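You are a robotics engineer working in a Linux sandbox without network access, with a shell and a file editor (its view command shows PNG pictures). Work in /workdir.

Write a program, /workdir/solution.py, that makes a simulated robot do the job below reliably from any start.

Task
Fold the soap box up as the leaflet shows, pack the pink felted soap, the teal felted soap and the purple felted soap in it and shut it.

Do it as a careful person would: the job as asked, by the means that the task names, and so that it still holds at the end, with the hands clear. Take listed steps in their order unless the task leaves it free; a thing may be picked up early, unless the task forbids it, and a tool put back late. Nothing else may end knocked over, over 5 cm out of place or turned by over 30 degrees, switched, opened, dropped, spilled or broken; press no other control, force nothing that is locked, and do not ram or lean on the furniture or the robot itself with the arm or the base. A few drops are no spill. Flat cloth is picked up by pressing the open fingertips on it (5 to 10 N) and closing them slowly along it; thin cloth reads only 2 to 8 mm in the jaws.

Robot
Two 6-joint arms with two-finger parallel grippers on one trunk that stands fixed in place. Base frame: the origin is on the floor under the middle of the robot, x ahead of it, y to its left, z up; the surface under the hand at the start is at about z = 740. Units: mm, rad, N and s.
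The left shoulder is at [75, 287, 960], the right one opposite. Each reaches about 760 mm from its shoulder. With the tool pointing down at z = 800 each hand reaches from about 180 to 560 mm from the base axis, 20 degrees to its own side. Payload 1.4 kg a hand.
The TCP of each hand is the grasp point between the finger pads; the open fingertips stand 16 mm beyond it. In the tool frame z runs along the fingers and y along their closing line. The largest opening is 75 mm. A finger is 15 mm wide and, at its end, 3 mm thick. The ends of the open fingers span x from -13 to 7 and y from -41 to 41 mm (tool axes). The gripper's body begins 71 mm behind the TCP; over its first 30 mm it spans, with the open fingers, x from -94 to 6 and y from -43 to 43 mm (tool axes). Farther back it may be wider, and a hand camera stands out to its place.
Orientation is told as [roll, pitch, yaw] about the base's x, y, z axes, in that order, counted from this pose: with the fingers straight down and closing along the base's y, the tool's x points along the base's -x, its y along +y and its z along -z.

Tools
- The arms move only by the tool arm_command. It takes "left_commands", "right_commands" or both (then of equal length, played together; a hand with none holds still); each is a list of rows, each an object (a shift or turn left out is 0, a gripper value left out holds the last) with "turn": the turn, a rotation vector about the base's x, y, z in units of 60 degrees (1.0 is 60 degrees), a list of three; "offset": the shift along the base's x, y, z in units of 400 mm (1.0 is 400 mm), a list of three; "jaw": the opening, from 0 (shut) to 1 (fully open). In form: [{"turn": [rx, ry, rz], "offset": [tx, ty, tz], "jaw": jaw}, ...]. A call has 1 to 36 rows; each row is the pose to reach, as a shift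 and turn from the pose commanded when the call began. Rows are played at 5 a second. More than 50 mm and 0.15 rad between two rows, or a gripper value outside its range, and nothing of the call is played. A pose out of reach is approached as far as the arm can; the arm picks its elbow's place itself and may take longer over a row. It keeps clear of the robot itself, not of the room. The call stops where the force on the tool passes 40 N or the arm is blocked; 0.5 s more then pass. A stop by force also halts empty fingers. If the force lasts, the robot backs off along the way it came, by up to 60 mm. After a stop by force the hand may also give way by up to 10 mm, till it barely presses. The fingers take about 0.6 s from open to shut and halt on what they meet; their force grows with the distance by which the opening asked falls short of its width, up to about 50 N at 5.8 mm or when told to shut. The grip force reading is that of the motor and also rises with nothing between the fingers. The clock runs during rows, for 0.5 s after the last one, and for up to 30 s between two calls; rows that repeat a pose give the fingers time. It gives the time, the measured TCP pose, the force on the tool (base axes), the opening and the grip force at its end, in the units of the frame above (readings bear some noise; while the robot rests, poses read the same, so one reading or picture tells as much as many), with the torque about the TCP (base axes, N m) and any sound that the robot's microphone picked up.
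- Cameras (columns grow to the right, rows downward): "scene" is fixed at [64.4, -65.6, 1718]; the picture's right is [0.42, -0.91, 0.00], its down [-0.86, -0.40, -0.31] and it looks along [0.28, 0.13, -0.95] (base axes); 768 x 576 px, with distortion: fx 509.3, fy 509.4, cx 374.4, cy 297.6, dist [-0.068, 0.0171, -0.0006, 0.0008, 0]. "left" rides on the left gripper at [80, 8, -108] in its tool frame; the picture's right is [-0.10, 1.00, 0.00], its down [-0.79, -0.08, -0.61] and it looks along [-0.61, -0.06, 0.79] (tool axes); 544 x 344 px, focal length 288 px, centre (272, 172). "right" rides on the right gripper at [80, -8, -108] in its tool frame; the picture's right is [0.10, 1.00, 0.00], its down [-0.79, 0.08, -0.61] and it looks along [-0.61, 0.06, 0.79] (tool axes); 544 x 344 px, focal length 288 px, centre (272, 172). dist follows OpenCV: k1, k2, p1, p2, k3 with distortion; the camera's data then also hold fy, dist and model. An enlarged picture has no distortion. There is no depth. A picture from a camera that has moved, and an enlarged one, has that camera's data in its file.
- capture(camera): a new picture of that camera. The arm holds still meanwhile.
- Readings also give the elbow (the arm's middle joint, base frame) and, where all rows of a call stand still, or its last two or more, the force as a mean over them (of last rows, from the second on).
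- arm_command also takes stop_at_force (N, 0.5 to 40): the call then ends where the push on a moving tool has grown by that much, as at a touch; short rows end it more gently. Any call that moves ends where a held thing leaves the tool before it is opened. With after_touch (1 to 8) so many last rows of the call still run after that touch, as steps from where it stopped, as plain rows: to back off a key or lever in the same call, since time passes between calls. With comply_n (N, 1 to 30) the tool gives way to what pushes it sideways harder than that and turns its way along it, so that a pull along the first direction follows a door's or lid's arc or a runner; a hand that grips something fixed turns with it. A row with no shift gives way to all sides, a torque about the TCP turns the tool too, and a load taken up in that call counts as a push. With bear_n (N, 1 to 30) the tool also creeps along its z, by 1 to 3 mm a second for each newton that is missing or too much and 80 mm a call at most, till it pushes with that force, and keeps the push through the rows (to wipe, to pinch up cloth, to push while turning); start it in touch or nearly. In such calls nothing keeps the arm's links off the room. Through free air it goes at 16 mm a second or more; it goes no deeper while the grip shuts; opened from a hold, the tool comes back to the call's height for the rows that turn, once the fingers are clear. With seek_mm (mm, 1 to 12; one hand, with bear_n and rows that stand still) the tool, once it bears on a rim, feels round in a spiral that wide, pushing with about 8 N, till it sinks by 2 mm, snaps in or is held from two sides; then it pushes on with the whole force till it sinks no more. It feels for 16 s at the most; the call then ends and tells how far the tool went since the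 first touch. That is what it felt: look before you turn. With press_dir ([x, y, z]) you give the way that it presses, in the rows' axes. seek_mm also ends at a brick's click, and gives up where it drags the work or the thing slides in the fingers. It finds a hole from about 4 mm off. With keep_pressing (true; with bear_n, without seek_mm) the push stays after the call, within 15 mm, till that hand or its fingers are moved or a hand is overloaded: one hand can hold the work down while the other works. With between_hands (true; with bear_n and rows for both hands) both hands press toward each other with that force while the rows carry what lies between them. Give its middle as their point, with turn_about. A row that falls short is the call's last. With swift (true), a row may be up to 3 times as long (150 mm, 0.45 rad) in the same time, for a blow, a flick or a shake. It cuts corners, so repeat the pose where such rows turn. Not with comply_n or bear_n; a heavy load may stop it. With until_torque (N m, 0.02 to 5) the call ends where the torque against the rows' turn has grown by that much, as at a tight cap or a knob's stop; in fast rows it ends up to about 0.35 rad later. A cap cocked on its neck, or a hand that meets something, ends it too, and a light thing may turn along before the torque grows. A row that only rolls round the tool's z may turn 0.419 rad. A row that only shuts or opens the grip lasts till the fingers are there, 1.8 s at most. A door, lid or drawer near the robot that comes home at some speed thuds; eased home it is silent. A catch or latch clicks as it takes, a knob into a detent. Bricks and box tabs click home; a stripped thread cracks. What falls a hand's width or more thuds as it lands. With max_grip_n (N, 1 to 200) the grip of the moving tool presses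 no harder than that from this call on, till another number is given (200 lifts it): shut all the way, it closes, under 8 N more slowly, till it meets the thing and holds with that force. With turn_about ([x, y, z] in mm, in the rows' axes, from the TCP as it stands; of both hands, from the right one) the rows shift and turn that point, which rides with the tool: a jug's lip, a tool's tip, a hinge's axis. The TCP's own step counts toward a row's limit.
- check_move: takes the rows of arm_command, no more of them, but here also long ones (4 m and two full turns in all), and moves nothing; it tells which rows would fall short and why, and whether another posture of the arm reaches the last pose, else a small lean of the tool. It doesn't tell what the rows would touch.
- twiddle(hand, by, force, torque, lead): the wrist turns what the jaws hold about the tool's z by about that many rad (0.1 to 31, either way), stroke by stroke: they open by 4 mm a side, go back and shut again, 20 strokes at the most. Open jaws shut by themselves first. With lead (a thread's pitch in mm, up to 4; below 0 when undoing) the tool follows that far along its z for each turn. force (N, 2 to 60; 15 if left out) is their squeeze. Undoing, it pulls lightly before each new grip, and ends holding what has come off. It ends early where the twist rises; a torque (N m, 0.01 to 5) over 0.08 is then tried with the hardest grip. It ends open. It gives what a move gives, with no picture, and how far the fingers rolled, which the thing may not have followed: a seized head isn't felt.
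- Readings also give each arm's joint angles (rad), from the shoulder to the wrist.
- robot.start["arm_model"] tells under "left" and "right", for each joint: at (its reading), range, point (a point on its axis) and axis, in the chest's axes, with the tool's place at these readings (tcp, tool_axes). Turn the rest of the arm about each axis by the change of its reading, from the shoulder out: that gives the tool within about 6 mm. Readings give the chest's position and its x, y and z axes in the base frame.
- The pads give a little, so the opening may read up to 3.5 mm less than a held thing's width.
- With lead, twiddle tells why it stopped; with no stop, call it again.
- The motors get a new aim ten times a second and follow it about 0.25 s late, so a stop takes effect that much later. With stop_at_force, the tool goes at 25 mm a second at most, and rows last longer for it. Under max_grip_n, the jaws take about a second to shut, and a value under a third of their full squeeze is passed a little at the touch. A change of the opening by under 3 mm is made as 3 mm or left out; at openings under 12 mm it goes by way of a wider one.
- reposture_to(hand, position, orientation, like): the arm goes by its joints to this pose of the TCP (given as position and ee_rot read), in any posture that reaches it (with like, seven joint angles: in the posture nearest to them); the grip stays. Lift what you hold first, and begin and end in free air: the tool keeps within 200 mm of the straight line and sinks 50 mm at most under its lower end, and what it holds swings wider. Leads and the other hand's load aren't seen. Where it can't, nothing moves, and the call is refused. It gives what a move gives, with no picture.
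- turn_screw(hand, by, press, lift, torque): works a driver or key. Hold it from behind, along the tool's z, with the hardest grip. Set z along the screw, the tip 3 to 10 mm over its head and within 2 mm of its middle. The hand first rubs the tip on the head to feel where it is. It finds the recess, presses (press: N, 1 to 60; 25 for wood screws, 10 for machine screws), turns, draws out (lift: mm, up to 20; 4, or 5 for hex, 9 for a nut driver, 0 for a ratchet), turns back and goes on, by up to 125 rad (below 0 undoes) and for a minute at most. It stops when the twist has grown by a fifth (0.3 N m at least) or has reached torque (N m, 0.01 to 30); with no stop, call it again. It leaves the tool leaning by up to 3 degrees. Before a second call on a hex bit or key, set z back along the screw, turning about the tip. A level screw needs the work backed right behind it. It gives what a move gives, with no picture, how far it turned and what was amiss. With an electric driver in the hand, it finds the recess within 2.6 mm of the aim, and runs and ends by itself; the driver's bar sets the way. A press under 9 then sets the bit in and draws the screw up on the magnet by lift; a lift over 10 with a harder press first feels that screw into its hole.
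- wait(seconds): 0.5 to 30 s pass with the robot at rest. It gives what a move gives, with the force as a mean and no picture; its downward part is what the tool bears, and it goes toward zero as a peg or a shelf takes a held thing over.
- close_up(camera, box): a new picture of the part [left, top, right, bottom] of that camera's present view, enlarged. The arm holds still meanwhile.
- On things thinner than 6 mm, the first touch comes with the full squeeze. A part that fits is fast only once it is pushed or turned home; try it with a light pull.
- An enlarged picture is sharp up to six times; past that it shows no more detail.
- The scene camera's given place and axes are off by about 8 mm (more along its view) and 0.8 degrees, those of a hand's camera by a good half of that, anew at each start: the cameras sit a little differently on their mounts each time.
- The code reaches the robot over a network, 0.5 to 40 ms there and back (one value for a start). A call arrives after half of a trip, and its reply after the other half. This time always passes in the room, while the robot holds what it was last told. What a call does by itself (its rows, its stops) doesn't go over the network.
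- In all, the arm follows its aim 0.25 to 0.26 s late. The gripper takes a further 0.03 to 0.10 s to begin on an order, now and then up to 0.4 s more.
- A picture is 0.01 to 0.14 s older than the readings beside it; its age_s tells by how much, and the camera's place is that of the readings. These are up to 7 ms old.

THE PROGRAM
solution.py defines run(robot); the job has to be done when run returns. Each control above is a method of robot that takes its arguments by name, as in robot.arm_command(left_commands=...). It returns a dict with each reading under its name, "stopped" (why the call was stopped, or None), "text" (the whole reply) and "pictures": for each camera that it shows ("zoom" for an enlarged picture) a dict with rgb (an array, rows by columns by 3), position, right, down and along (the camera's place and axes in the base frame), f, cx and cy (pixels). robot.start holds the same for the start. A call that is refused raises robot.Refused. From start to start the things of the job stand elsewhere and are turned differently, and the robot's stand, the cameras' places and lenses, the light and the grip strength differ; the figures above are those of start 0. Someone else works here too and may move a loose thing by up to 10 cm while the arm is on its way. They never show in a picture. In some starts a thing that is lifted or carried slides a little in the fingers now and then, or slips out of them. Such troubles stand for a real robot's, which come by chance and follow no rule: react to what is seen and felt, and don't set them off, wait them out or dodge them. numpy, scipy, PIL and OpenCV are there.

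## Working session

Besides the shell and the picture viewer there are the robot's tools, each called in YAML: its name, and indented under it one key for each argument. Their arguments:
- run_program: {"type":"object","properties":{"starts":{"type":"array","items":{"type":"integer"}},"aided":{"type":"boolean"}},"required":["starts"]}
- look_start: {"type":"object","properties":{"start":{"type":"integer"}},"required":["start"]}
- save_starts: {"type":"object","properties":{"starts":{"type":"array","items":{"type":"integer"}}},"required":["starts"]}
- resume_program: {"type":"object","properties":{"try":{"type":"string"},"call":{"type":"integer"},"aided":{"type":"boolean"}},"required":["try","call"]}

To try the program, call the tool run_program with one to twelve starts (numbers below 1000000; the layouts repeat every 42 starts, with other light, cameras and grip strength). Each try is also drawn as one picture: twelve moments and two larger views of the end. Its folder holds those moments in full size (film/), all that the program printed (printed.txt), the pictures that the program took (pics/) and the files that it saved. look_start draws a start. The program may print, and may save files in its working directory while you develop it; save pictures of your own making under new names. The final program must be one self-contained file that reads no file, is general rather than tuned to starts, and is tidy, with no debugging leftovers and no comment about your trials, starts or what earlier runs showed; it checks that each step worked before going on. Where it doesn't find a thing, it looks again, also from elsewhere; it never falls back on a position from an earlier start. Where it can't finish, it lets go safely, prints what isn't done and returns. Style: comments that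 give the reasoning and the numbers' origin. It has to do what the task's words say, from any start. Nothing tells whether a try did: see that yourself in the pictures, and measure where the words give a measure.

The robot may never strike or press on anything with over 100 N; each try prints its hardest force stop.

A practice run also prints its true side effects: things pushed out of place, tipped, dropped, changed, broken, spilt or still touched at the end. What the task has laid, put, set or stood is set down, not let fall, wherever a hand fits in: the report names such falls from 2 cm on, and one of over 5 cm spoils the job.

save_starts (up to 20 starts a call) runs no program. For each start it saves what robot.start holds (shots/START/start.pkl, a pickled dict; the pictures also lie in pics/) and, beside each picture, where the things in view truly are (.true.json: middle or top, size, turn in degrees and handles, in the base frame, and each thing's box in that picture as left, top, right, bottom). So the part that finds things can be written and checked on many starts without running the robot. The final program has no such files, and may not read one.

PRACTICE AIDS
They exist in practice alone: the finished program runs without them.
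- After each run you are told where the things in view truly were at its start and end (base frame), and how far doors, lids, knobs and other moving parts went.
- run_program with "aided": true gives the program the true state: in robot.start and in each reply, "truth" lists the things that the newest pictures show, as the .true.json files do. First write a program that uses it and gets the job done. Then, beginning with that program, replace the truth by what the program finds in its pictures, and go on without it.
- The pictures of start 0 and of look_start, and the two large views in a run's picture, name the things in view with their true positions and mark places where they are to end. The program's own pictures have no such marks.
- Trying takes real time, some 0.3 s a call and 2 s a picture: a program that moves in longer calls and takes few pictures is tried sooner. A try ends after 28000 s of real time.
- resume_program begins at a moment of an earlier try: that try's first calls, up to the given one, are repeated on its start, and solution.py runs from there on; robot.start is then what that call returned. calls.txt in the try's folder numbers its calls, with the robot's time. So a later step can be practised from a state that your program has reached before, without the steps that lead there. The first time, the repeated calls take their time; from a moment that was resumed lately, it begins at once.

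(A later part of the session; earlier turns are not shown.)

```bash
cd /workdir && ls && wc -l src/*.py g1.py g2.py g3.py f2.py dev.py
```

```text
__pycache__
build.py
card.py
core.py
dev.py
e1.py
e10.py
e11.py
e12.py
e13.py
e14.py
e15.py
e16.py
e17.py
e18.py
e19.py
e2.py
e20.py
e21.py
e22.py
e23.py
e24.py
e25.py
e3.py
e4.py
e5.py
e6.py
e7.py
e8.py
e9.py
f1.py
f2.py
fit0.py
fit1.py
fit2.py
g1.py
g2.py
g3.py
k0.py
k1.py
k2.py
k3.py
k4.py
kin.py
last.sh
lay.py
lib0.py
lib1.py
logs.sh
mont.py
p1.py
pics
runs
shots
solution.py
src
start0
t1.py
t10.py
t11.py
t12.py
t13.py
t14.py
t2.py
t3.py
t4.py
t5.py
t6.py
t7.py
t8.py
t9.py
tmp
util.py
v1.py
  213 src/a_geom.py
  312 src/b_see.py
  303 src/c_move.py
   74 src/d_fold.py
  111 g1.py
   78 g2.py
   76 g3.py
   96 f2.py
   90 dev.py
 1353 total
```

```bash
cd /workdir && cat src/a_geom.py
```

```text
import itertools

import cv2
import numpy as np
from scipy.ndimage import gaussian_filter, map_coordinates, maximum_filter1d
from scipy.optimize import least_squares
from scipy.spatial.transform import Rotation

HANDS = ("left", "right")
TABLE = 740.0
EX, EY, EZ = np.eye(3)


class GiveUp(Exception):
    """A step has failed and cannot be repaired."""


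def vec(*x):
    return np.array(x, float)


def unit(x):
    return np.asarray(x, float) / np.linalg.norm(x)


def sin(deg):
    return np.sin(np.radians(deg))


def cos(deg):
    return np.cos(np.radians(deg))


def rot(rotvec):
    return cv2.Rodrigues(np.asarray(rotvec, float))[0]


def turn(axis, deg):
    return rot(np.asarray(axis, float) * np.radians(deg))


def rotvec(R):
    return Rotation.from_matrix(R).as_rotvec()


def aim(along, closing):
    """Tool axes for fingers that point `along` and close as near to `closing` as that allows."""
    z = unit(along)
    y = unit(closing - z * (z @ closing))
    return np.c_[np.cross(y, z), y, z]


# ---------------------------------------------------------------- the arms
# Link lengths and ranges are those of robot.start["arm_model"], without its locked third joint.

SIDE = {"left": -1, "right": 1}
DOWN = np.diag([-1.0, 1, -1])
Q_MIN = vec(-2.583, -1.536, 0.035, -1.536, 0.035, -2.059)
Q_MAX = vec(3.019, 2.059, 3.054, 1.536, 3.107, 2.059)
Q_SQUARE = vec(0, 0, np.pi / 2, np.pi / 2, np.pi / 2, 0)
WRIST_TO_TCP = vec(44, 0, 166.3)


def shoulder(hand):
    return vec(60, -300 * SIDE[hand], 960)


def links(hand, q):
    """Place and axes of the six links; the last is the tool."""
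    s, d = SIDE[hand], q - Q_SQUARE
    R1 = rot(EZ * s * d[0])
    R2 = R1 @ rot(EY * d[1])
    R3 = R2 @ rot(EY * d[2])
    R4 = R3 @ rot(EY * d[3])
    R5 = R4 @ rot(-EX * s * d[4])
    R6 = R5 @ rot(-EZ * s * d[5]) @ DOWN
    p1 = shoulder(hand)
    p2 = p1 + R1 @ [20, 0, 0]
    p3 = p2 + R2 @ [0, 0, 264]
    p4 = p3 + R3 @ [245, 0, 60]
    p5 = p4 + R4 @ [0, 0, -74]
    return [(p1, R1), (p2, R2), (p3, R3), (p4, R4), (p5, R5), (p5 + R6 @ WRIST_TO_TCP, R6)]


def forward(hand, q):
    return links(hand, q)[5]


def inverse(hand, p, R):
    """Joint angles (elbow up) for a tool pose, or None beyond the arm's length."""
    s = SIDE[hand]
    w = p - R @ WRIST_TO_TCP - shoulder(hand)
    swing = np.arctan2(w[1], w[0])
    Q = rot(-EZ * swing) @ R @ DOWN
    pitch = np.arctan2(Q[0, 2], Q[2, 2])
    x = np.hypot(w[0], w[1]) - 20 + 74 * np.sin(pitch)
    z = w[2] + 74 * np.cos(pitch)
    k = (264 ** 2 + x * x + z * z - 245 ** 2 - 60 ** 2) / (2 * 264 * np.hypot(x, z))
    if abs(k) > 1:
        return None
    upper = np.arctan2(x, z) - np.arccos(k)
    fore = np.arctan2(x - 264 * np.sin(upper), z - 264 * np.cos(upper)) - np.arctan2(245, 60)
    lean, roll = np.arcsin(np.clip(-Q[1, 2], -1, 1)), np.arctan2(Q[1, 0], Q[1, 1])
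    return Q_SQUARE + [s * swing, upper, fore - upper, pitch - fore, -s * lean, -s * roll]


def joint_room(q):
    """Radians to the nearest end of a joint's range."""
    return -1.0 if q is None else min((q - Q_MIN).min(), (Q_MAX - q).min())


def jacobian(hand, q, point):
    """Motion (mm, rad) of a point that rides with the tool, for each radian of each joint."""
    L, s = links(hand, q), SIDE[hand]
    axes = np.array([s * L[0][1][:, 2], L[1][1][:, 1], L[2][1][:, 1], L[3][1][:, 1],
                     -s * L[4][1][:, 0], -s * L[4][1][:, 2]])
    pivots = np.array([L[i][0] for i in (0, 1, 2, 3, 4, 4)])
    return np.c_[np.cross(axes, point - pivots), axes].T


# ---------------------------------------------------------------- the blank
# Box frame: origin under the middle of the base, u (x) to the far side wall, v (y) to the lid.
# The outline was measured in enlarged pictures of the flat blank.

CARD = 2.7
HALF = 86.5
WALL = 47.0


def mirrored(outline):
    return [(-u, v) for u, v in outline[::-1]]


def symmetric(half):
    return half + mirrored(half)


# name: parent, a point on the crease, the crease's axis (folding up is positive), outline
PANELS = {
    "base": (None, None, None, symmetric([(HALF, -HALF), (HALF, HALF)])),
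    "front": ("base", (0, -HALF), (-1, 0), symmetric([(88, -133.5), (88, -HALF)])),
    "top": ("front", (0, -133.5), (-1, 0), symmetric([(84, -140.5), (84, -133.5)])),
    "inner": ("top", (0, -140.5), (-1, 0),
              symmetric([(31, -185), (32, -188), (63, -188), (64, -185), (80.6, -185), (83.8, -140.5)])),
    "back": ("base", (0, HALF), (1, 0), symmetric([(86, HALF), (86, 133.5)])),
    "lid": ("back", (0, 133.5), (1, 0), symmetric([(82, 133.5), (82, 295.5), (76.5, 297)])),
    "flap": ("lid", (0, 297), (1, 0), symmetric([(76.5, 297), (65.5, 334)])),
}
for _name, _s in (("far", 1), ("near", -1)):
    _own = (lambda outline: outline) if _s > 0 else mirrored
    PANELS[_name] = ("base", (HALF * _s, 0), (0, -_s),
                     _own([(HALF, -83.2), (133.4, -83.2), (133.4, 83.2), (HALF, 83.2)]))
    PANELS[_name + " front ear"] = (_name, (0, -83.2), (-1, 0), _own(
        [(89.3, -83.2), (89.3, -142.9), (121.4, -142.9), (131.4, -122.5), (131.4, -83.2)]))
    PANELS[_name + " back ear"] = (_name, (0, 83.2), (1, 0), _own(
        [(89.3, 83.2), (131.4, 83.2), (131.4, 117.5), (121, 137.1), (89.3, 137.1)]))
    PANELS[_name + " wing"] = ("lid", (82 * _s, 0), (0, -_s), _own(
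        [(82, 138.4), (90.5, 140.4), (99, 146.3), (106.2, 154.6), (112.9, 166), (120.7, 182),
         (120.7, 273.3), (82, 288.5)]))
SLOTS = [[(29, -81.7), (29, -77.7), (66, -77.7), (66, -81.7)]]
SLOTS.append(mirrored(SLOTS[0]))
NAMES = list(PANELS)


def lineage(name):
    """The creases between the base and a panel."""
    return [] if name == "base" else lineage(PANELS[name][0]) + [name]


def inside(outline, x):
    """Which of the points x lie in the polygon."""
    a = np.asarray(outline, float)
    b = np.roll(a, -1, 0)
    u, v = x[:, :1], x[:, 1:2]
    rise = np.where(b[:, 1] == a[:, 1], 1e-9, b[:, 1] - a[:, 1])
    crossed = ((a[:, 1] > v) != (b[:, 1] > v)) & (u < a[:, 0] + (v - a[:, 1]) * (b[:, 0] - a[:, 0]) / rise)
    return crossed.sum(1) % 2 == 1


class Box:
    """Where the blank lies and how far each crease is folded (degrees)."""

    def __init__(self, xy, yaw, angles=None):
        self.xy, self.yaw = vec(*xy), float(yaw)
        self.angles = dict.fromkeys(NAMES[1:], 0.0) | (angles or {})

    def changed(self, angles=None):
        return Box(self.xy, self.yaw, self.angles | (angles or {}))

    @property
    def R(self):
        return turn(EZ, self.yaw)

    def world(self, x):
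        return np.asarray(x, float) @ self.R.T + [*self.xy, TABLE]

    def local(self, x):
        return (np.asarray(x, float) - [*self.xy, TABLE]) @ self.R

    def placed(self):
        """For each panel, the turn and shift that take its flat coordinates into the base frame."""
        out = {"base": (self.R, vec(*self.xy, TABLE))}
        for name in NAMES[1:]:
            parent, point, axis, _ = PANELS[name]
            R, pivot = turn([*axis, 0], self.angles[name]), vec(*point, CARD / 2)
            Rp, tp = out[parent]
            out[name] = Rp @ R, Rp @ (pivot - R @ pivot) + tp
        return out

    def point(self, name, u, v):
        """Box coordinates of the point of a panel that lay at u, v in the flat blank."""
        R, t = self.placed()[name]
        return self.local(R @ [u, v, CARD / 2] + t)
```

```bash
cd /workdir && cat src/c_move.py src/d_fold.py
```

```text
# ---------------------------------------------------------------- moving

# N m per radian by which a joint falls short of its command, and the degrees that friction eats.
STIFFNESS = vec(76, 76, 76, 9, 9, 9)
FRICTION = np.radians([0.25, 0.6, 0.5, 0.3, 0.25, 0.25])
TIP = 16.0
ANSWER = 0.7
OTHER = dict(zip(HANDS, HANDS[::-1]))
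PARKED = {h: inverse(h, vec(200, -480 * SIDE[h], 1000), turn(EZ, -60 * SIDE[h]) @ DOWN) for h in HANDS}


def beads(a, b, radius, count):
    return [[*(vec(*a) + (vec(*b) - a) * f), radius] for f in np.linspace(0, 1, count)]


def arm_spheres(hand, q, opening=75):
    """Spheres (x, y, z, radius) that fill an arm; the last eight are the fingers."""
    y = opening / 2
    tool = beads([-20, 0, -115], [80, -8 * SIDE[hand], -108], 10, 6)
    tool += [[90, -8 * SIDE[hand], -120, 22], [-80, 0, -110, 20]]
    for x in (-12, -44, -78):
        tool += beads([x, -28, -82], [x, 28, -82], 21, 3) + beads([x, -y - 10, -62], [x, y + 10, -62], 19, 2)
    for k in (-1, 1):
        tool += [[-3, k * (y + 1), 8, 8], [-5, k * (y + 3), -10, 11], [-8, k * (y + 6), -32, 15],
                 [-32, k * (y + 6), -35, 16]]
    shapes = [beads([0, 0, 0], [0, 0, 264], 42, 6),
              beads([0, 0, 0], [50, 0, 60], 48, 2) + beads([60, 0, 60], [215, 0, 60], 36, 5),
              beads([0, 0, 0], [35, 0, 0], 44, 2) + beads([62, 0, -40], [80, 0, -76], 42, 2),
              beads([0, 0, 0], [0, 0, -60], 38, 3), tool]
    return np.vstack([np.c_[np.array(s)[:, :3] @ R.T + p, np.array(s)[:, 3]]
                      for s, (p, R) in zip(shapes, links(hand, q)[1:])])


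def body_room(spheres):
    """Distance of wrist and hand from where the controller stops them before the robot's own body."""
    s = spheres[13:]
    return (s[:, 0] - s[:, 3] - np.where(s[:, 2] - s[:, 3] < 880, 160, 135)).min()


def gap(a, b):
    """Least distance between two sets of spheres."""
    return (np.linalg.norm(a[:, None, :3] - b[None, :, :3], axis=2) - a[:, None, 3] - b[None, :, 3]).min()


def panel_grid(name):
    corners = np.array(PANELS[name][3], float)
    axes = [np.linspace(lo + 0.5, hi - 0.5, int((hi - lo) / 14) + 2) for lo, hi in zip(corners.min(0), corners.max(0))]
    grid = np.array(list(itertools.product(*axes)))
    grid = np.vstack([grid[inside(corners, grid)], corners])
    return np.c_[grid, np.full(len(grid), CARD / 2)]


PANEL_GRIDS = {name: panel_grid(name) for name in NAMES}


def card_points(box, names=NAMES):
    placed = box.placed()
    return np.vstack([PANEL_GRIDS[n] @ placed[n][0].T + placed[n][1] for n in names])


def card_spheres(box, names=NAMES):
    """The raised parts of the card, as small spheres."""
    x = card_points(box, names)
    x = x[x[:, 2] > TABLE + 6]
    return np.c_[x, np.full(len(x), 2.0)]


class Pose:
    """The tool point `at` lies at x, with tool axes R, and pushes with `force`; all in the base frame."""

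    def __init__(self, x, R, at=(0, 0, TIP), force=(0, 0, 0)):
        self.x, self.R, self.at, self.force = vec(*x), R, vec(*at), vec(*force)

    def shifted(self, by, force=(0, 0, 0)):
        return Pose(self.x + by, self.R, self.at, force)

    def pushing(self, force):
        return Pose(self.x, self.R, self.at, force)

    def toward(self, other, f):
        start = self.x + self.R @ (other.at - self.at)
        return Pose(start + (other.x - start) * f, rot(rotvec(other.R @ self.R.T) * f) @ self.R, other.at,
                    self.force + (other.force - self.force) * f)

    def joints(self, hand):
        return inverse(hand, self.x - self.R @ self.at, self.R)

    def command(self, hand):
        """The joints are springs: aiming past the pose by torque over stiffness gives the force."""
        q = self.joints(hand)
        if q is None:
            raise GiveUp("a pose is out of reach")
        return q + jacobian(hand, q, self.x)[:3].T @ self.force / 1000 / STIFFNESS


class Rig:
    """The robot, moved in true places: the belief's joint offsets are taken out of every command."""

    def __init__(self, robot):
        self.robot, self.reading, self.belief = robot, robot.start, Belief()
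        self.fixtures, self.holder = np.array([[2000.0, 0, 0, 1]]), None
        self.scene = View(robot.start["pictures"]["scene"], "scene")
        self.jaw = {h: self.opening(h) for h in HANDS}
        self.sent, self.asked, self.lead, self.goal = {}, {}, {}, {}
        self.resume(PARKED)

    def resume(self, joints=None):
        """Rows count from the last command, which a stop replaces: an absolute move makes it known again."""
        for h in HANDS:
            q = self.read_joints(h) if joints is None else joints[h]
            p, R = self.sent[h] = forward(h, q)
            self.reading = self.robot.reposture_to(
                hand=h, position=p.tolist(), orientation=Rotation.from_matrix(R @ DOWN).as_euler("xyz").tolist(),
                like=np.insert(q, 2, 0).tolist())
            self.asked[h], self.lead[h] = q, np.zeros(6)
            self.goal[h] = Pose(*forward(h, self.aimed(h)), at=(0, 0, 0))
        self.holder = None

    def read_joints(self, hand):
        return np.array(self.reading[hand + "_joint angles"])[[0, 1, 3, 4, 5, 6]]

    def aimed(self, hand):
        return self.asked[hand] + self.belief.offsets(hand)

    def flex(self, hand):
        """Under load the links give by a further 8 % of what the motors give, which no reading shows."""
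        return 0.08 * (self.read_joints(hand) - self.asked[hand])

    def joints(self, hand):
        return self.read_joints(hand) + self.belief.offsets(hand) + self.flex(hand)

    def pose(self, hand, at=(0, 0, TIP)):
        p, R = forward(hand, self.joints(hand))
        return Pose(p + R @ at, R, at)

    def push(self, hand, at):
        """The force at a tool point that would explain how far it has stayed behind its command."""
        q = self.joints(hand)
        J = jacobian(hand, q, self.pose(hand, at).x)[:3]
        return 1000 * np.linalg.solve(J / STIFFNESS @ J.T, J @ (self.aimed(hand) - q))

    def opening(self, hand):
        return self.reading[hand + "_gripper_width"]

    def look(self, camera):
        picture = self.robot.capture(camera=camera)["pictures"][camera]
        return View(picture, camera, self.read_joints(camera), self.flex(camera))

    def overview(self, points=None):
        """The scene camera's picture, enlarged round these points (else round the card)."""
        if points is None:
            points = card_points(self.belief.box)
        self.scene.correct(self.belief.state)
        px = self.scene.project(points)
        box = np.clip([px.min(0) - 18, px.max(0) + 18], 0, self.scene.tan.shape[::-1]).astype(int)
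        return View(self.robot.close_up(camera="scene", box=box.ravel().tolist())["pictures"]["zoom"], "scene")

    def play(self, paths, jaws=None, **options):
        """Plays rows of true joint angles; False if they were stopped."""
        rows = []
        for i in range(max(map(len, paths.values()))):
            # Rows of 38 mm and 0.11 rad at the most, so that with the lead they stay in 50 mm and 0.15 rad.
            count = 1
            for h, path in paths.items():
                fine = [forward(h, q) for q in np.linspace(self.aimed(h), path[i], 5)]
                count = max(count, *(int(4 * max(np.linalg.norm(p1 - p0) / 38, np.linalg.norm(rotvec(R1 @ R0.T)) / 0.11)) + 1
                                     for (p0, R0), (p1, R1) in zip(fine, fine[1:])))
            for left in range(count, 0, -1):
                rows.append({h: (*self.command(h, self.aimed(h) + (path[i] - self.aimed(h)) / left),
                                 {"jaw": jaws[h][i] / 75} if jaws and h in jaws else {}) for h, path in paths.items()})
        for i in range(0, len(rows), 36):
            call = {}
            for h in paths:
                p0, R0 = self.sent[h]
                call[h + "_commands"] = [
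                    {"offset": ((p - p0) / 400).tolist(), "turn": (rotvec(R @ R0.T) / (np.pi / 3)).tolist()} | jaw
                    for p, R, jaw in (row[h] for row in rows[i:i + 36])]
                self.sent[h] = rows[i:i + 36][-1][h][:2]
            self.reading = self.robot.arm_command(**call, **options)
            if "out of reach" in self.reading["text"]:
                raise GiveUp("a row fell short")
            if self.reading["stopped"]:
                self.resume()
                return False
        return True

    def command(self, hand, q):
        """The tool pose to ask for. A joint stays behind by its friction, so the command leads by that much."""
        lead = self.lead[hand]
        self.lead[hand] = lead + np.clip(2 * (q - self.aimed(hand)), np.minimum(-FRICTION - lead, 0),
                                         np.maximum(FRICTION - lead, 0))
        order = np.clip(q - self.belief.offsets(hand) + self.lead[hand], Q_MIN + 0.01, Q_MAX - 0.01)
        self.asked[hand] = order - self.lead[hand]
        return forward(hand, order)

    def follow(self, hand, steps, jaws=None, **options):
        """Plays one row for each pose and opening.

        If the other hand holds the card down, it answers every level push with the opposite one.
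        """
        paths = {hand: [step.command(hand) for step in steps]}
        if self.holder == OTHER[hand]:
            hold = self.goal[self.holder]
            paths[self.holder] = [hold.pushing(hold.force - step.force * [1, 1, 0] * ANSWER).command(self.holder)
                                  for step in steps]
        self.goal[hand] = steps[-1]
        if jaws is not None:
            self.jaw[hand] = jaws[-1]
        return self.play(paths, None if jaws is None else {hand: np.clip(jaws, 0, 75)}, **options)

    def move(self, hand, *poses, speed=12, rate=4, jaw=None, **options):
        """Straight moves through the poses, at most `speed` mm and `rate` degrees a row."""
        steps = []
        for start, pose in zip((self.goal[hand], *poses), poses):
            (p0, R0), (p1, R1) = forward(hand, start.command(hand)), forward(hand, pose.command(hand))
            turned = np.degrees(np.linalg.norm(rotvec(R1 @ R0.T)))
            count = int(max(np.linalg.norm(p1 - p0) / speed, turned / rate)) + 1
            steps += [start.toward(pose, (k + 1) / count) for k in range(count)]
        jaws = None if jaw is None else np.linspace(self.jaw[hand], jaw, len(steps) + 1)[1:]
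        return self.follow(hand, steps, jaws, **options)

    def grip(self, hand, opening, force=200, rows=3):
        """Works the fingers alone: such a call isn't stopped when the card turns between them."""
        self.jaw[hand] = opening
        self.reading = self.robot.arm_command(**{hand + "_commands": [{"jaw": opening / 75}] * rows}, max_grip_n=force)
        if self.reading["stopped"]:
            self.resume()
        return self.opening(hand)

    def settle(self, hand, within=0.8):
        """In free air: adds to the command what the joints have fallen short by."""
        goal = self.goal[hand]
        for _ in range(4):
            if np.linalg.norm(self.pose(hand, goal.at).x - goal.x) < within:
                return
            short = self.aimed(hand) - self.joints(hand)
            self.lead[hand] = np.clip(self.lead[hand] + short, -3 * FRICTION, 3 * FRICTION)
            self.play({hand: [self.aimed(hand)]})

    def clearance(self, hand, q, obstacles, opening=75):
        """Distance of an arm from the table, the robot's trunk and the obstacles."""
        s = arm_spheres(hand, q, opening)
        low = s[13:][s[13:, 2] - s[13:, 3] < 900]
        trunk = (low[:, 0] - low[:, 3]).min() - 130 if len(low) else 100
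        return min((s[:, 2] - s[:, 3]).min() - TABLE, trunk, gap(s, obstacles))

    def obstacles(self, hand, names=NAMES):
        other = OTHER[hand]
        arm = arm_spheres(other, self.joints(other), self.opening(other)) + [0, 0, 0, 12]
        return np.vstack([self.fixtures, card_spheres(self.belief.box, names), arm])

    def travel(self, hand, target):
        """Goes by the joints to a pose or joint angles, round whatever is in the way."""
        end = target.joints(hand) if isinstance(target, Pose) else target
        if joint_room(end) < 0:
            raise GiveUp("a pose is out of reach")
        obstacles, opening, dice = self.obstacles(hand), max(self.opening(hand), 20), np.random.default_rng(0)

        def room(q):
            return self.clearance(hand, q, obstacles, opening) if joint_room(q) >= 0 else -1000

        def shifted(q, by, back=0):
            p, R = forward(hand, q)
            return inverse(hand, p + by - R[:, 2] * back, R)

        def way_out(q):
            """Small steps from a tight place, each the one that gains the most room."""
            way = [q]
            while room(q) < 24 and len(way) < 14:
                q = max([shifted(q, EZ * 10), shifted(q, 0, 10), *(q + dice.normal(0, 0.018, (30, 6)))], key=room)
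                if room(q) > room(way[-1]):
                    way.append(q)
                else:
                    break
            return way

        first, last = way_out(self.joints(hand)), way_out(end)[::-1]
        a, b = first[-1], last[0]
        need = min(20, room(a) - 4, room(b) - 4)

        def free(a, b):
            return all(room(q) >= need for q in np.linspace(a, b, int(abs(b - a).max() / 0.05) + 2)[1:-1])

        def routes():
            yield []
            for height in (40, 90, 150):
                yield [shifted(a, EZ * height), shifted(b, EZ * height)]
            for k in range(400):
                up = [shifted(q, EZ * dice.uniform(0, 120) + dice.normal(0, 25, 3), dice.uniform(0, 60)) for q in (a, b)]
                middle = PARKED[hand] if k % 8 == 0 else (a + b) / 2 + dice.normal(0, 0.35, 6) - [0, 0.3, 0, 0, 0, 0]
                yield [up[0] if k % 3 else a, middle, up[1] if k % 5 else b]

        for route in routes():
            stops = [a, *route, b]
            if all(joint_room(q) > 0.08 and room(q) >= need for q in route) and all(map(free, stops, stops[1:])):
                break
        else:
            raise GiveUp("no free way for the " + hand + " arm")
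        self.goal[hand] = target if isinstance(target, Pose) else Pose(*forward(hand, end), at=(0, 0, 0))
        if not self.play({hand: [*first[1:], *route, *last, end]}):
            raise GiveUp("the " + hand + " arm met something on its way")


# ---------------------------------------------------------------- choosing the arms' places

def ease(hand, poses, obstacles, opening=75):
    """How well an arm can take these poses: the least of its margins, each scaled to millimetres."""
    margins, shapes = [], []
    for pose in poses:
        q = pose.joints(hand)
        if joint_room(q) < 0:
            return -1000, None
        loaded = pose.command(hand)
        s = arm_spheres(hand, q, opening)
        # A straight elbow (its reading under 0.4) has neither reach nor stiffness to spare.
        margins += [200 * (min(joint_room(loaded), joint_room(q), q[2] - 0.4) - 0.03),
                    body_room(arm_spheres(hand, loaded, opening)),
                    (s[:-8, 2] - s[:-8, 3]).min() - TABLE, gap(s[:-8], obstacles)]
        shapes.append(s)
    return min(margins), np.vstack(shapes)


class Hinge:
    """Poses astride a crease whose parent lies on the table."""

    def __init__(self, name, along, flip, lean=0):
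        _, point, axis, outline = PANELS[name]
        self.name, self.flip, self.lean = name, flip, lean
        self.axis = vec(*axis, 0)
        self.out = np.cross(EZ, self.axis)
        self.origin = vec(*point, 0) + abs(self.axis) * along
        self.width = 0.5 * inside(outline, (self.origin + np.arange(0.25, 170, 0.5)[:, None] * self.out)[:, :2]).sum()

    def pose(self, box, inward, up, roll, opening, press=0, share=0, shove=0):
        """The inner fingertip is `inward` of the crease and the hand rolled that way.

        `share` is the part of the press that the outer fingertip bears.
        """
        R = box.R @ turn(self.axis, roll) @ turn(self.out, self.lean) @ aim(-EZ, self.out * self.flip)
        tip = vec(-7 * np.sign(round(R[2, 0], 1)), -self.flip * opening / 2, TIP)
        aside = vec(0, self.flip * opening * share, 0)
        return Pose(box.world(self.origin - self.out * inward + EZ * up) + R @ aside, R, tip + aside,
                    -EZ * press - box.R @ self.out * shove)


class Corner:
    """Poses in which one fingertip pins the flat wall beside an ear while the other pushes the ear round."""

    def __init__(self, name, flip, lean, middle):
        side, (_, v), _, outline = PANELS[name]
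        self.name, self.flip, self.lean, self.middle = name, flip, lean, middle
        u = PANELS[side][1][0]
        self.origin, self.out, self.inward = vec(u, v, 0), EY * np.sign(v), -EX * np.sign(u)
        self.length = abs(np.array(outline)[:, 1] - v).max()
        # The pinning finger stands clear of the ear's end, half way round its path.
        self.pin = self.origin + self.way(middle) * (self.length + 13)

    def way(self, angle):
        return self.out * cos(angle) + self.inward * sin(angle)

    def pose(self, box, angle, up=1.5, press=0):
        """The pose and opening with which the ear stands at `angle`."""
        push, roll = self.way(angle + 90), np.interp(angle - self.middle, [-62, -12, 48], [3.5, 7, 16])
        touch = self.origin + self.way(angle) * (42 - 8 * ((angle - self.middle) / 75) ** 2)
        line = touch - self.pin
        for _ in range(3):
            # The fingertip is 14 mm wide and 4 mm thick.
            along = unit(line) @ push
            line = touch - push * (CARD / 2 + 7 * np.sqrt(1 - along ** 2) + 4 * max(along, 0)) - self.pin
        closing = unit(line) * cos(roll) + EZ * sin(roll)
        opening = min(np.linalg.norm(line) / cos(roll), 75)
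        trailing = np.sign(np.cross(self.inward, self.out)[2])
        R = box.R @ turn(closing, self.lean * trailing) @ aim(-EZ + closing * closing[2], closing * self.flip)
        tip = vec(-7 * np.sign(round(R[2, 0], 1)), -self.flip * opening / 2, TIP)
        return Pose(box.world(self.pin + EZ * up) + R[:, 0] * tip[0], R, tip, -EZ * press), opening
```

```bash
cd /workdir && cat src/b_see.py
```

```text
# ---------------------------------------------------------------- seeing the card

def edge_samples(step=3.0):
    """Points along the panels' borders: panel, place, outward normal and, on a crease, its name."""
    rows = []
    for name, outline in [(n, PANELS[n][3]) for n in NAMES] + [("base", s) for s in SLOTS]:
        corners = np.array(outline, float)
        for a, b in zip(corners, np.roll(corners, -1, 0)):
            length = np.linalg.norm(b - a)
            along = (b - a) / length
            normal = vec(along[1], -along[0])
            for s in np.arange(2, length - 1.9, step):
                x = a + along * s
                met = [n for n in NAMES if outline not in SLOTS and inside(PANELS[n][3], (x + normal * 0.4)[None])[0]]
                crease = 0 if not met else NAMES.index(name if PANELS[name][0] == met[0] else met[0])
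                rows.append([NAMES.index(name), *x, *normal, crease])
    rows = np.array(rows)
    return rows[:, 0].astype(int), rows[:, 1:3], rows[:, 3:5], rows[:, 5].astype(int)


EDGE_PANEL, EDGE_AT, EDGE_OUT, EDGE_CREASE = edge_samples()
MOVES_WITH = {n: np.array([n in lineage(m) for m in NAMES]) for n in NAMES[1:]}


# The unknowns: the box's x, y and yaw; for each arm six joint offsets and its camera's shift and
# turn on the mount; the same shift and turn for the scene camera.
ERRORS = {"left": slice(3, 15), "right": slice(15, 27), "scene": slice(27, 33)}
UNKNOWNS = 33


class View:
    """A picture and its camera: "scene", or a hand's with the joint readings q."""

    def __init__(self, picture, camera, q=None, flex=0):
        self.camera, self.q = camera, None if q is None else q + flex
        self.rgb = np.asarray(picture["rgb"], np.float32)
        self.focal = vec(picture["f"], picture.get("fy", picture["f"]))
        self.centre = vec(picture["cx"], picture["cy"])
        self.dist = picture.get("dist")
        u, _, vt = np.linalg.svd(np.array([picture["right"], picture["down"], picture["along"]], float).T)
        self.p, self.R = vec(*picture["position"]), u @ vt
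        p, R = (np.zeros(3), np.eye(3)) if q is None else forward(camera, q)
        self.mount = R.T @ (self.p - p), R.T @ self.R
        smooth = gaussian_filter(self.rgb, (0.7, 0.7, 0))
        # Red less green is above zero on card and below on the table, in light and in shade.
        self.tan = smooth[..., 0] - smooth[..., 1]
        self.light = smooth[..., 0] + smooth[..., 1] + 8

    def correct(self, state, jitter=np.zeros(6)):
        """Puts the camera where the known errors have it; returns how it moves with each of them."""
        errors = state[ERRORS[self.camera]]
        p, R = (np.zeros(3), np.eye(3)) if self.q is None else forward(self.camera, self.q + errors[:6])
        self.p = p + R @ (self.mount[0] + errors[-6:-3]) + jitter[:3]
        self.R = rot(jitter[3:]) @ R @ rot(errors[-3:]) @ self.mount[1]
        on_mount = np.kron(np.eye(2), R)
        return on_mount if self.q is None else np.c_[jacobian(self.camera, self.q, self.p), on_mount]

    def project(self, x):
        c = (x - self.p) @ self.R
        n = c[..., :2] / np.maximum(c[..., 2:], 10)
        if self.dist is not None:
            k1, k2, p1, p2, k3 = self.dist
            a, b = n[..., 0], n[..., 1]
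            r = np.minimum(a * a + b * b, 1.5)
            gain = 1 + k1 * r + k2 * r * r + k3 * r ** 3
            n = np.stack([a * gain + 2 * p1 * a * b + p2 * (r + 2 * a * a),
                          b * gain + p1 * (r + 2 * b * b) + 2 * p2 * a * b], -1)
        return self.centre + self.focal * n

    def sample(self, image, px):
        return map_coordinates(image, [px[..., 1], px[..., 0]], order=1, cval=np.nan)


def visible_edges(box, view, only=None):
    """The card's contour in a view: panel, place, pixel, outward normal and whether card lies behind."""
    placed = box.placed()
    eye = view.p
    R = np.array([placed[n][0] for n in NAMES])[EDGE_PANEL]
    t = np.array([placed[n][1] for n in NAMES])[EDGE_PANEL]
    face = R[:, :, 2]
    x = np.einsum("nij,nj->ni", R[:, :, :2], EDGE_AT) + face * CARD / 2 + t
    out = np.einsum("nij,nj->ni", R[:, :, :2], EDGE_OUT)
    # A crease only makes a contour once it is well folded.
    fold = vec(90, *(box.angles[n] for n in NAMES[1:]))[EDGE_CREASE]
    keep = (fold > 40) & (True if only is None else only[EDGE_PANEL])
    panel, x, out, face, cut = EDGE_PANEL[keep], x[keep], out[keep], face[keep], EDGE_CREASE[keep] == 0
    # Of the two corners of a cut, the contour is the one that stands out as seen from the camera.
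    facing = np.sign(((eye - x) * face).sum(1))
    open_cut = ((eye - x) * out).sum(1) > 0
    x = x + face * (facing * np.where(open_cut, -0.6, 1) * CARD / 2)[:, None]
    px = view.project(x)
    along = np.cross(face, out)
    tangent = view.project(x + along) - px
    normal = tangent[:, ::-1] * [1, -1] / (np.linalg.norm(tangent, axis=1)[:, None] + 1e-9)
    outward = ((view.project(x + out) - px) * normal).sum(1)
    normal *= np.sign(outward)[:, None]
    # Follow the ray just outside the contour: card before it hides it, card behind it backs it.
    aside = np.cross(along, x - eye)
    aside *= (np.sign((aside * out).sum(1)) / np.linalg.norm(aside, axis=1))[:, None]
    ray = x + aside * np.where(cut, 1.2, 2.5)[:, None] - eye
    reach = np.linalg.norm(ray, axis=1)
    hidden, backed = np.zeros((2, len(x)), bool)
    for i, name in enumerate(NAMES):
        Rn, tn = placed[name]
        e, d = (eye - tn) @ Rn, ray @ Rn
        s = (CARD / 2 - e[2]) / (d[:, 2] + 1e-9)
        hit = e[:2] + d[:, :2] * s[:, None]
        met = inside(PANELS[name][3], hit) & (s > 0) & (panel != i)
        if name == "base":
            met &= ~inside(SLOTS[0], hit) & ~inside(SLOTS[1], hit)
        hidden |= met & ((s - 1) * reach < 4)
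        backed |= met
    h, w = view.tan.shape
    ok = ~hidden & (px > 3).all(1) & (px < [w - 4, h - 4]).all(1) & ((x - eye) @ view.R[:, 2] > 40)
    return panel[ok], x[ok], px[ok], normal[ok], backed[ok]


def edge_strength(view, px, normal, backed, reach):
    """How much like the card's contour the picture is, in half pixels along each normal (0 to 1)."""
    offsets = np.arange(-reach - 2, reach + 2.01, 0.5)
    line = px[:, None] + normal[:, None] * offsets[:, None]
    tan, light = view.sample(view.tan, line), view.sample(view.light, line)
    hue = tan / light
    own, other = hue[:, :-8], hue[:, 8:]
    on_table = (tan[:, 2:-6] - tan[:, 6:-2]) / light[:, :-8] / 0.10 * (own > 0.03) * (other < -0.025)
    on_card = abs(np.log(light[:, 2:-6] / light[:, 6:-2])) / 0.25 * (own > 0.04) * (other > 0.04)
    return offsets[4:-4], np.nan_to_num(np.where(backed[:, None], on_card, on_table))


def match_edges(box, view, reach, only=None):
    """Contour points and how far outward (px) the picture has them."""
    panel, x, px, normal, backed = visible_edges(box, view, only)
    offsets, strength = edge_strength(view, px, normal, backed, reach)
    rows = np.arange(len(px))
    k = (strength * (1 - 0.4 * abs(offsets) / reach))[:, 1:-1].argmax(1) + 1
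    a, b, c = strength[rows, k - 1], strength[rows, k], strength[rows, k + 1]
    shift = offsets[k] + 0.5 * np.clip((a - c) / (2 * np.minimum(a - 2 * b + c, -1e-6)), -1, 1)
    ok = b > 0.3
    return panel[ok], x[ok], px[ok], normal[ok], shift[ok], backed[ok]


def agreement(box, views, only=None, reach=1.5):
    """Number of contour points that the pictures bear out, and of those that should show."""
    found = total = 0
    for view in views:
        _, _, px, normal, backed = visible_edges(box, view, only)
        if len(px):
            strength = edge_strength(view, px, normal, backed, reach)[1].max(1)
            found += (np.minimum(strength / 0.6, 1) * np.where(backed, 0.6, 1)).sum()
            total += np.where(backed, 0.6, 1).sum()
    return found, total


def finger_tips(view):
    """Pixels of the two open fingertips: the tops of the dark shapes that rise into the picture."""
    tips = []
    for left, right in ((150, 255), (290, 395)):
        light = view.light[95:215, left:right]
        dark = (light < 0.55 * np.percentile(light, 85)) & (abs(view.tan[95:215, left:right]) < 0.07 * light + 3)
        count, labels = cv2.connectedComponents(cv2.morphologyEx(dark.astype(np.uint8), cv2.MORPH_OPEN, np.ones((3, 3))))
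        finger = labels == np.bincount(labels[-1], dark[-1], count)[1:].argmax() + 1 if count > 1 else dark
        rows, columns = np.nonzero(finger)
        if not len(rows):
            return None
        top = rows <= rows.min() + 2
        column = columns[top].mean()
        # The end is where the brightness is half way from the finger's to the background's.
        down = np.arange(rows.min() - 4, rows.min() + 4.01, 0.1) + 95
        profile = view.sample(view.light, np.c_[down * 0 + column + left, down])
        tips.append([column + left, down[np.argmax(profile < (profile[0] + profile[-1]) / 2)]])
    return np.array(tips)


class Belief:
    """A Kalman filter of the unknowns, and the creases' angles."""

    def __init__(self):
        arm = np.r_[np.radians([1, 1.5, 2, 2.5, 2, 2.5]), 4.5, 3.5, 4.5, np.radians([0.5] * 3)]
        self.state = np.zeros(UNKNOWNS)
        self.cov = np.diag(np.r_[10, 10, 0.05, arm, arm, [9] * 3, np.radians([0.9] * 3)] ** 2)
        self.angles = dict.fromkeys(NAMES[1:], 0.0)

    @property
    def box(self):
        return Box(self.state[:2], np.degrees(self.state[2]), self.angles)

    def put(self, box):
        self.state[:3], self.angles = [*box.xy, np.radians(box.yaw)], dict(box.angles)

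    def copy(self):
        other = Belief()
        other.state, other.cov, other.angles = self.state.copy(), self.cov.copy(), dict(self.angles)
        return other

    def loosen(self, mm, deg):
        """The box may have moved by about this much."""
        self.cov[:3, :3] += np.diag(vec(mm, mm, np.radians(deg)) ** 2)

    def offsets(self, hand):
        return self.state[ERRORS[hand]][:6]

    def learn_mount(self, view, tips):
        """The fingertips' pixels tell how the camera really sits on the hand."""
        part = np.arange(UNKNOWNS)[ERRORS[view.camera]][6:]

        def pixels(state):
            view.correct(state)
            p, R = forward(view.camera, view.q + state[ERRORS[view.camera]][:6])
            return view.project(vec([6, -39, 15.3], [6, 39, 15.3]) @ R.T + p).ravel()

        J = np.zeros((4, UNKNOWNS))
        start = self.state.copy()
        for _ in range(3):
            now = pixels(self.state)
            for i in part:
                J[:, i] = (pixels(self.state + np.eye(UNKNOWNS)[i] * 1e-3) - now) / 1e-3
            gain = self.cov @ J.T @ np.linalg.inv(J @ self.cov @ J.T + np.eye(4) * 0.5 ** 2)
            self.state = start + gain @ (tips.ravel() - now + J @ (self.state - start))
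        self.cov -= gain @ J @ self.cov

    def fitted(self, views, folds=None, reaches=(10, 6, 4, 3, 3), jitter=1.0, only=None):
        """The belief after fitting the card's contour in the views.

        `folds` tells for some creases by how many degrees they may be off. Each view may be off by
        a further `jitter` mm and 0.15 degrees as many times: the play that joint offsets leave.
        """
        folds = folds or {}
        first = UNKNOWNS + len(folds)
        size = first + 6 * len(views)
        prior = np.zeros((size, size))
        prior[:UNKNOWNS, :UNKNOWNS] = np.linalg.inv(self.cov)
        play = np.tile(np.repeat([jitter, np.radians(0.15) * jitter], 3), len(views))
        prior[UNKNOWNS:, UNKNOWNS:] = np.diag(np.r_[np.radians(list(folds.values())), play] ** -2)
        change, new = np.zeros(size), self.copy()
        for reach in reaches:
            box = new.box
            placed = box.placed()
            J, shifts, trust = [], [], []
            for i, view in enumerate(views):
                own = slice(first + 6 * i, first + 6 * i + 6)
                moves = view.correct(new.state, change[own])
                panel, x, px, normal, shift, backed = match_edges(box, view, reach, only)
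                g = np.stack([((view.project(x + e) - px) * normal).sum(1) for e in (EX, EY, EZ)], 1)
                rows = np.zeros((len(x), size))
                rows[:, :2], rows[:, 2] = g[:, :2], np.cross(x - placed["base"][1], g)[:, 2]
                for j, name in enumerate(folds):
                    R, t = placed[name]
                    pivot, axis = R @ [*PANELS[name][1], CARD / 2] + t, R @ [*PANELS[name][2], 0]
                    rows[:, UNKNOWNS + j] = np.cross(x - pivot, g) @ axis * MOVES_WITH[name][panel]
                rows[:, own] = -np.c_[g, np.cross(x - view.p, g)]
                rows[:, ERRORS[view.camera]] = rows[:, own] @ moves
                J.append(rows)
                shifts.append(shift)
                # Neighbouring points err together: each counts as good to 1.5 px, card on card to 3 px.
                trust.append(np.where(backed, 3.0, 1.5) ** -2)
            J, shifts, trust = np.vstack(J), np.concatenate(shifts), np.concatenate(trust)
            step = np.zeros(size)
            for scale in np.geomspace(reach, max(reach / 6, 1), 8):
                weight = trust / (1 + ((shifts - J @ step) / scale) ** 2) ** 2
                information = J.T @ (J * weight[:, None]) + prior
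                step = np.linalg.solve(information, J.T @ (weight * shifts) - prior @ change)
            change += step
            new.state = self.state + change[:UNKNOWNS]
            for name, angle in zip(folds, change[UNKNOWNS:first]):
                new.angles[name] = self.angles[name] + np.degrees(angle)
        for i, view in enumerate(views):
            view.correct(new.state, change[first + 6 * i:first + 6 * i + 6])
        new.cov = np.linalg.inv(information)[:UNKNOWNS, :UNKNOWNS]
        return new

    def shifted_to_fit(self, views, only, mm, deg):
        """The belief with the box at the best of a grid of places, judged by the panels `only`."""
        steps = [np.linspace(-k, k, n) for k, n in ((mm, 25), (mm, 25), (np.radians(deg), 11))]
        grid = np.array(list(itertools.product(*steps)))
        score, box = -2 * ((grid / grid.max(0)) ** 2).sum(1), self.box
        for view in views:
            view.correct(self.state)
            _, x, px, normal, backed = visible_edges(box, view, only)
            if len(x):
                g = np.stack([((view.project(x + e) - px) * normal).sum(1) for e in (EX, EY, EZ)], 1)
                shift = grid @ np.c_[g[:, :2], np.cross(x - box.world([0, 0, 0]), g)[:, 2]].T
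                reach = int(min(abs(shift).max(), 70)) + 1
                strength = maximum_filter1d(np.minimum(edge_strength(view, px, normal, backed, reach)[1], 0.6), 9)
                k = np.clip(np.rint(2 * (shift + reach)).astype(int), 0, 4 * reach)
                score += strength[np.arange(len(x)), k] @ np.where(backed, 0.4, 1)
        new = self.copy()
        new.state[:3] += grid[score.argmax()]
        return new

    def best_angle(self, views, name, low, high):
        """The angle of a crease that the views bear out best."""
        def merit(angle):
            found, total = agreement(self.box.changed({name: angle}), views, MOVES_WITH[name], 2.0)
            return found - 0.3 * total

        for view in views:
            view.correct(self.state)
        return max(np.arange(low, high + 0.1, 3), key=merit)

    def followed(self, views, ranges, mm=20, deg=5):
        """The belief after the box has moved a little and the creases in `ranges` (low, high) have changed."""
        still = ~np.any([MOVES_WITH[name] for name in ranges] + [np.zeros(len(NAMES), bool)], 0)
        new = self.shifted_to_fit(views, still, mm, deg)
        new.loosen(mm / 3, deg / 3)
        if ranges:
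            rough = new.fitted(views, reaches=(6, 4, 3), only=still)
            for name, (low, high) in ranges.items():
                new.angles[name] = rough.angles[name] = rough.best_angle(views, name, low, high)
            new.state[:3] = rough.state[:3]
        return new.fitted(views, dict.fromkeys(ranges, 4), reaches=(6, 4, 3, 3))
```

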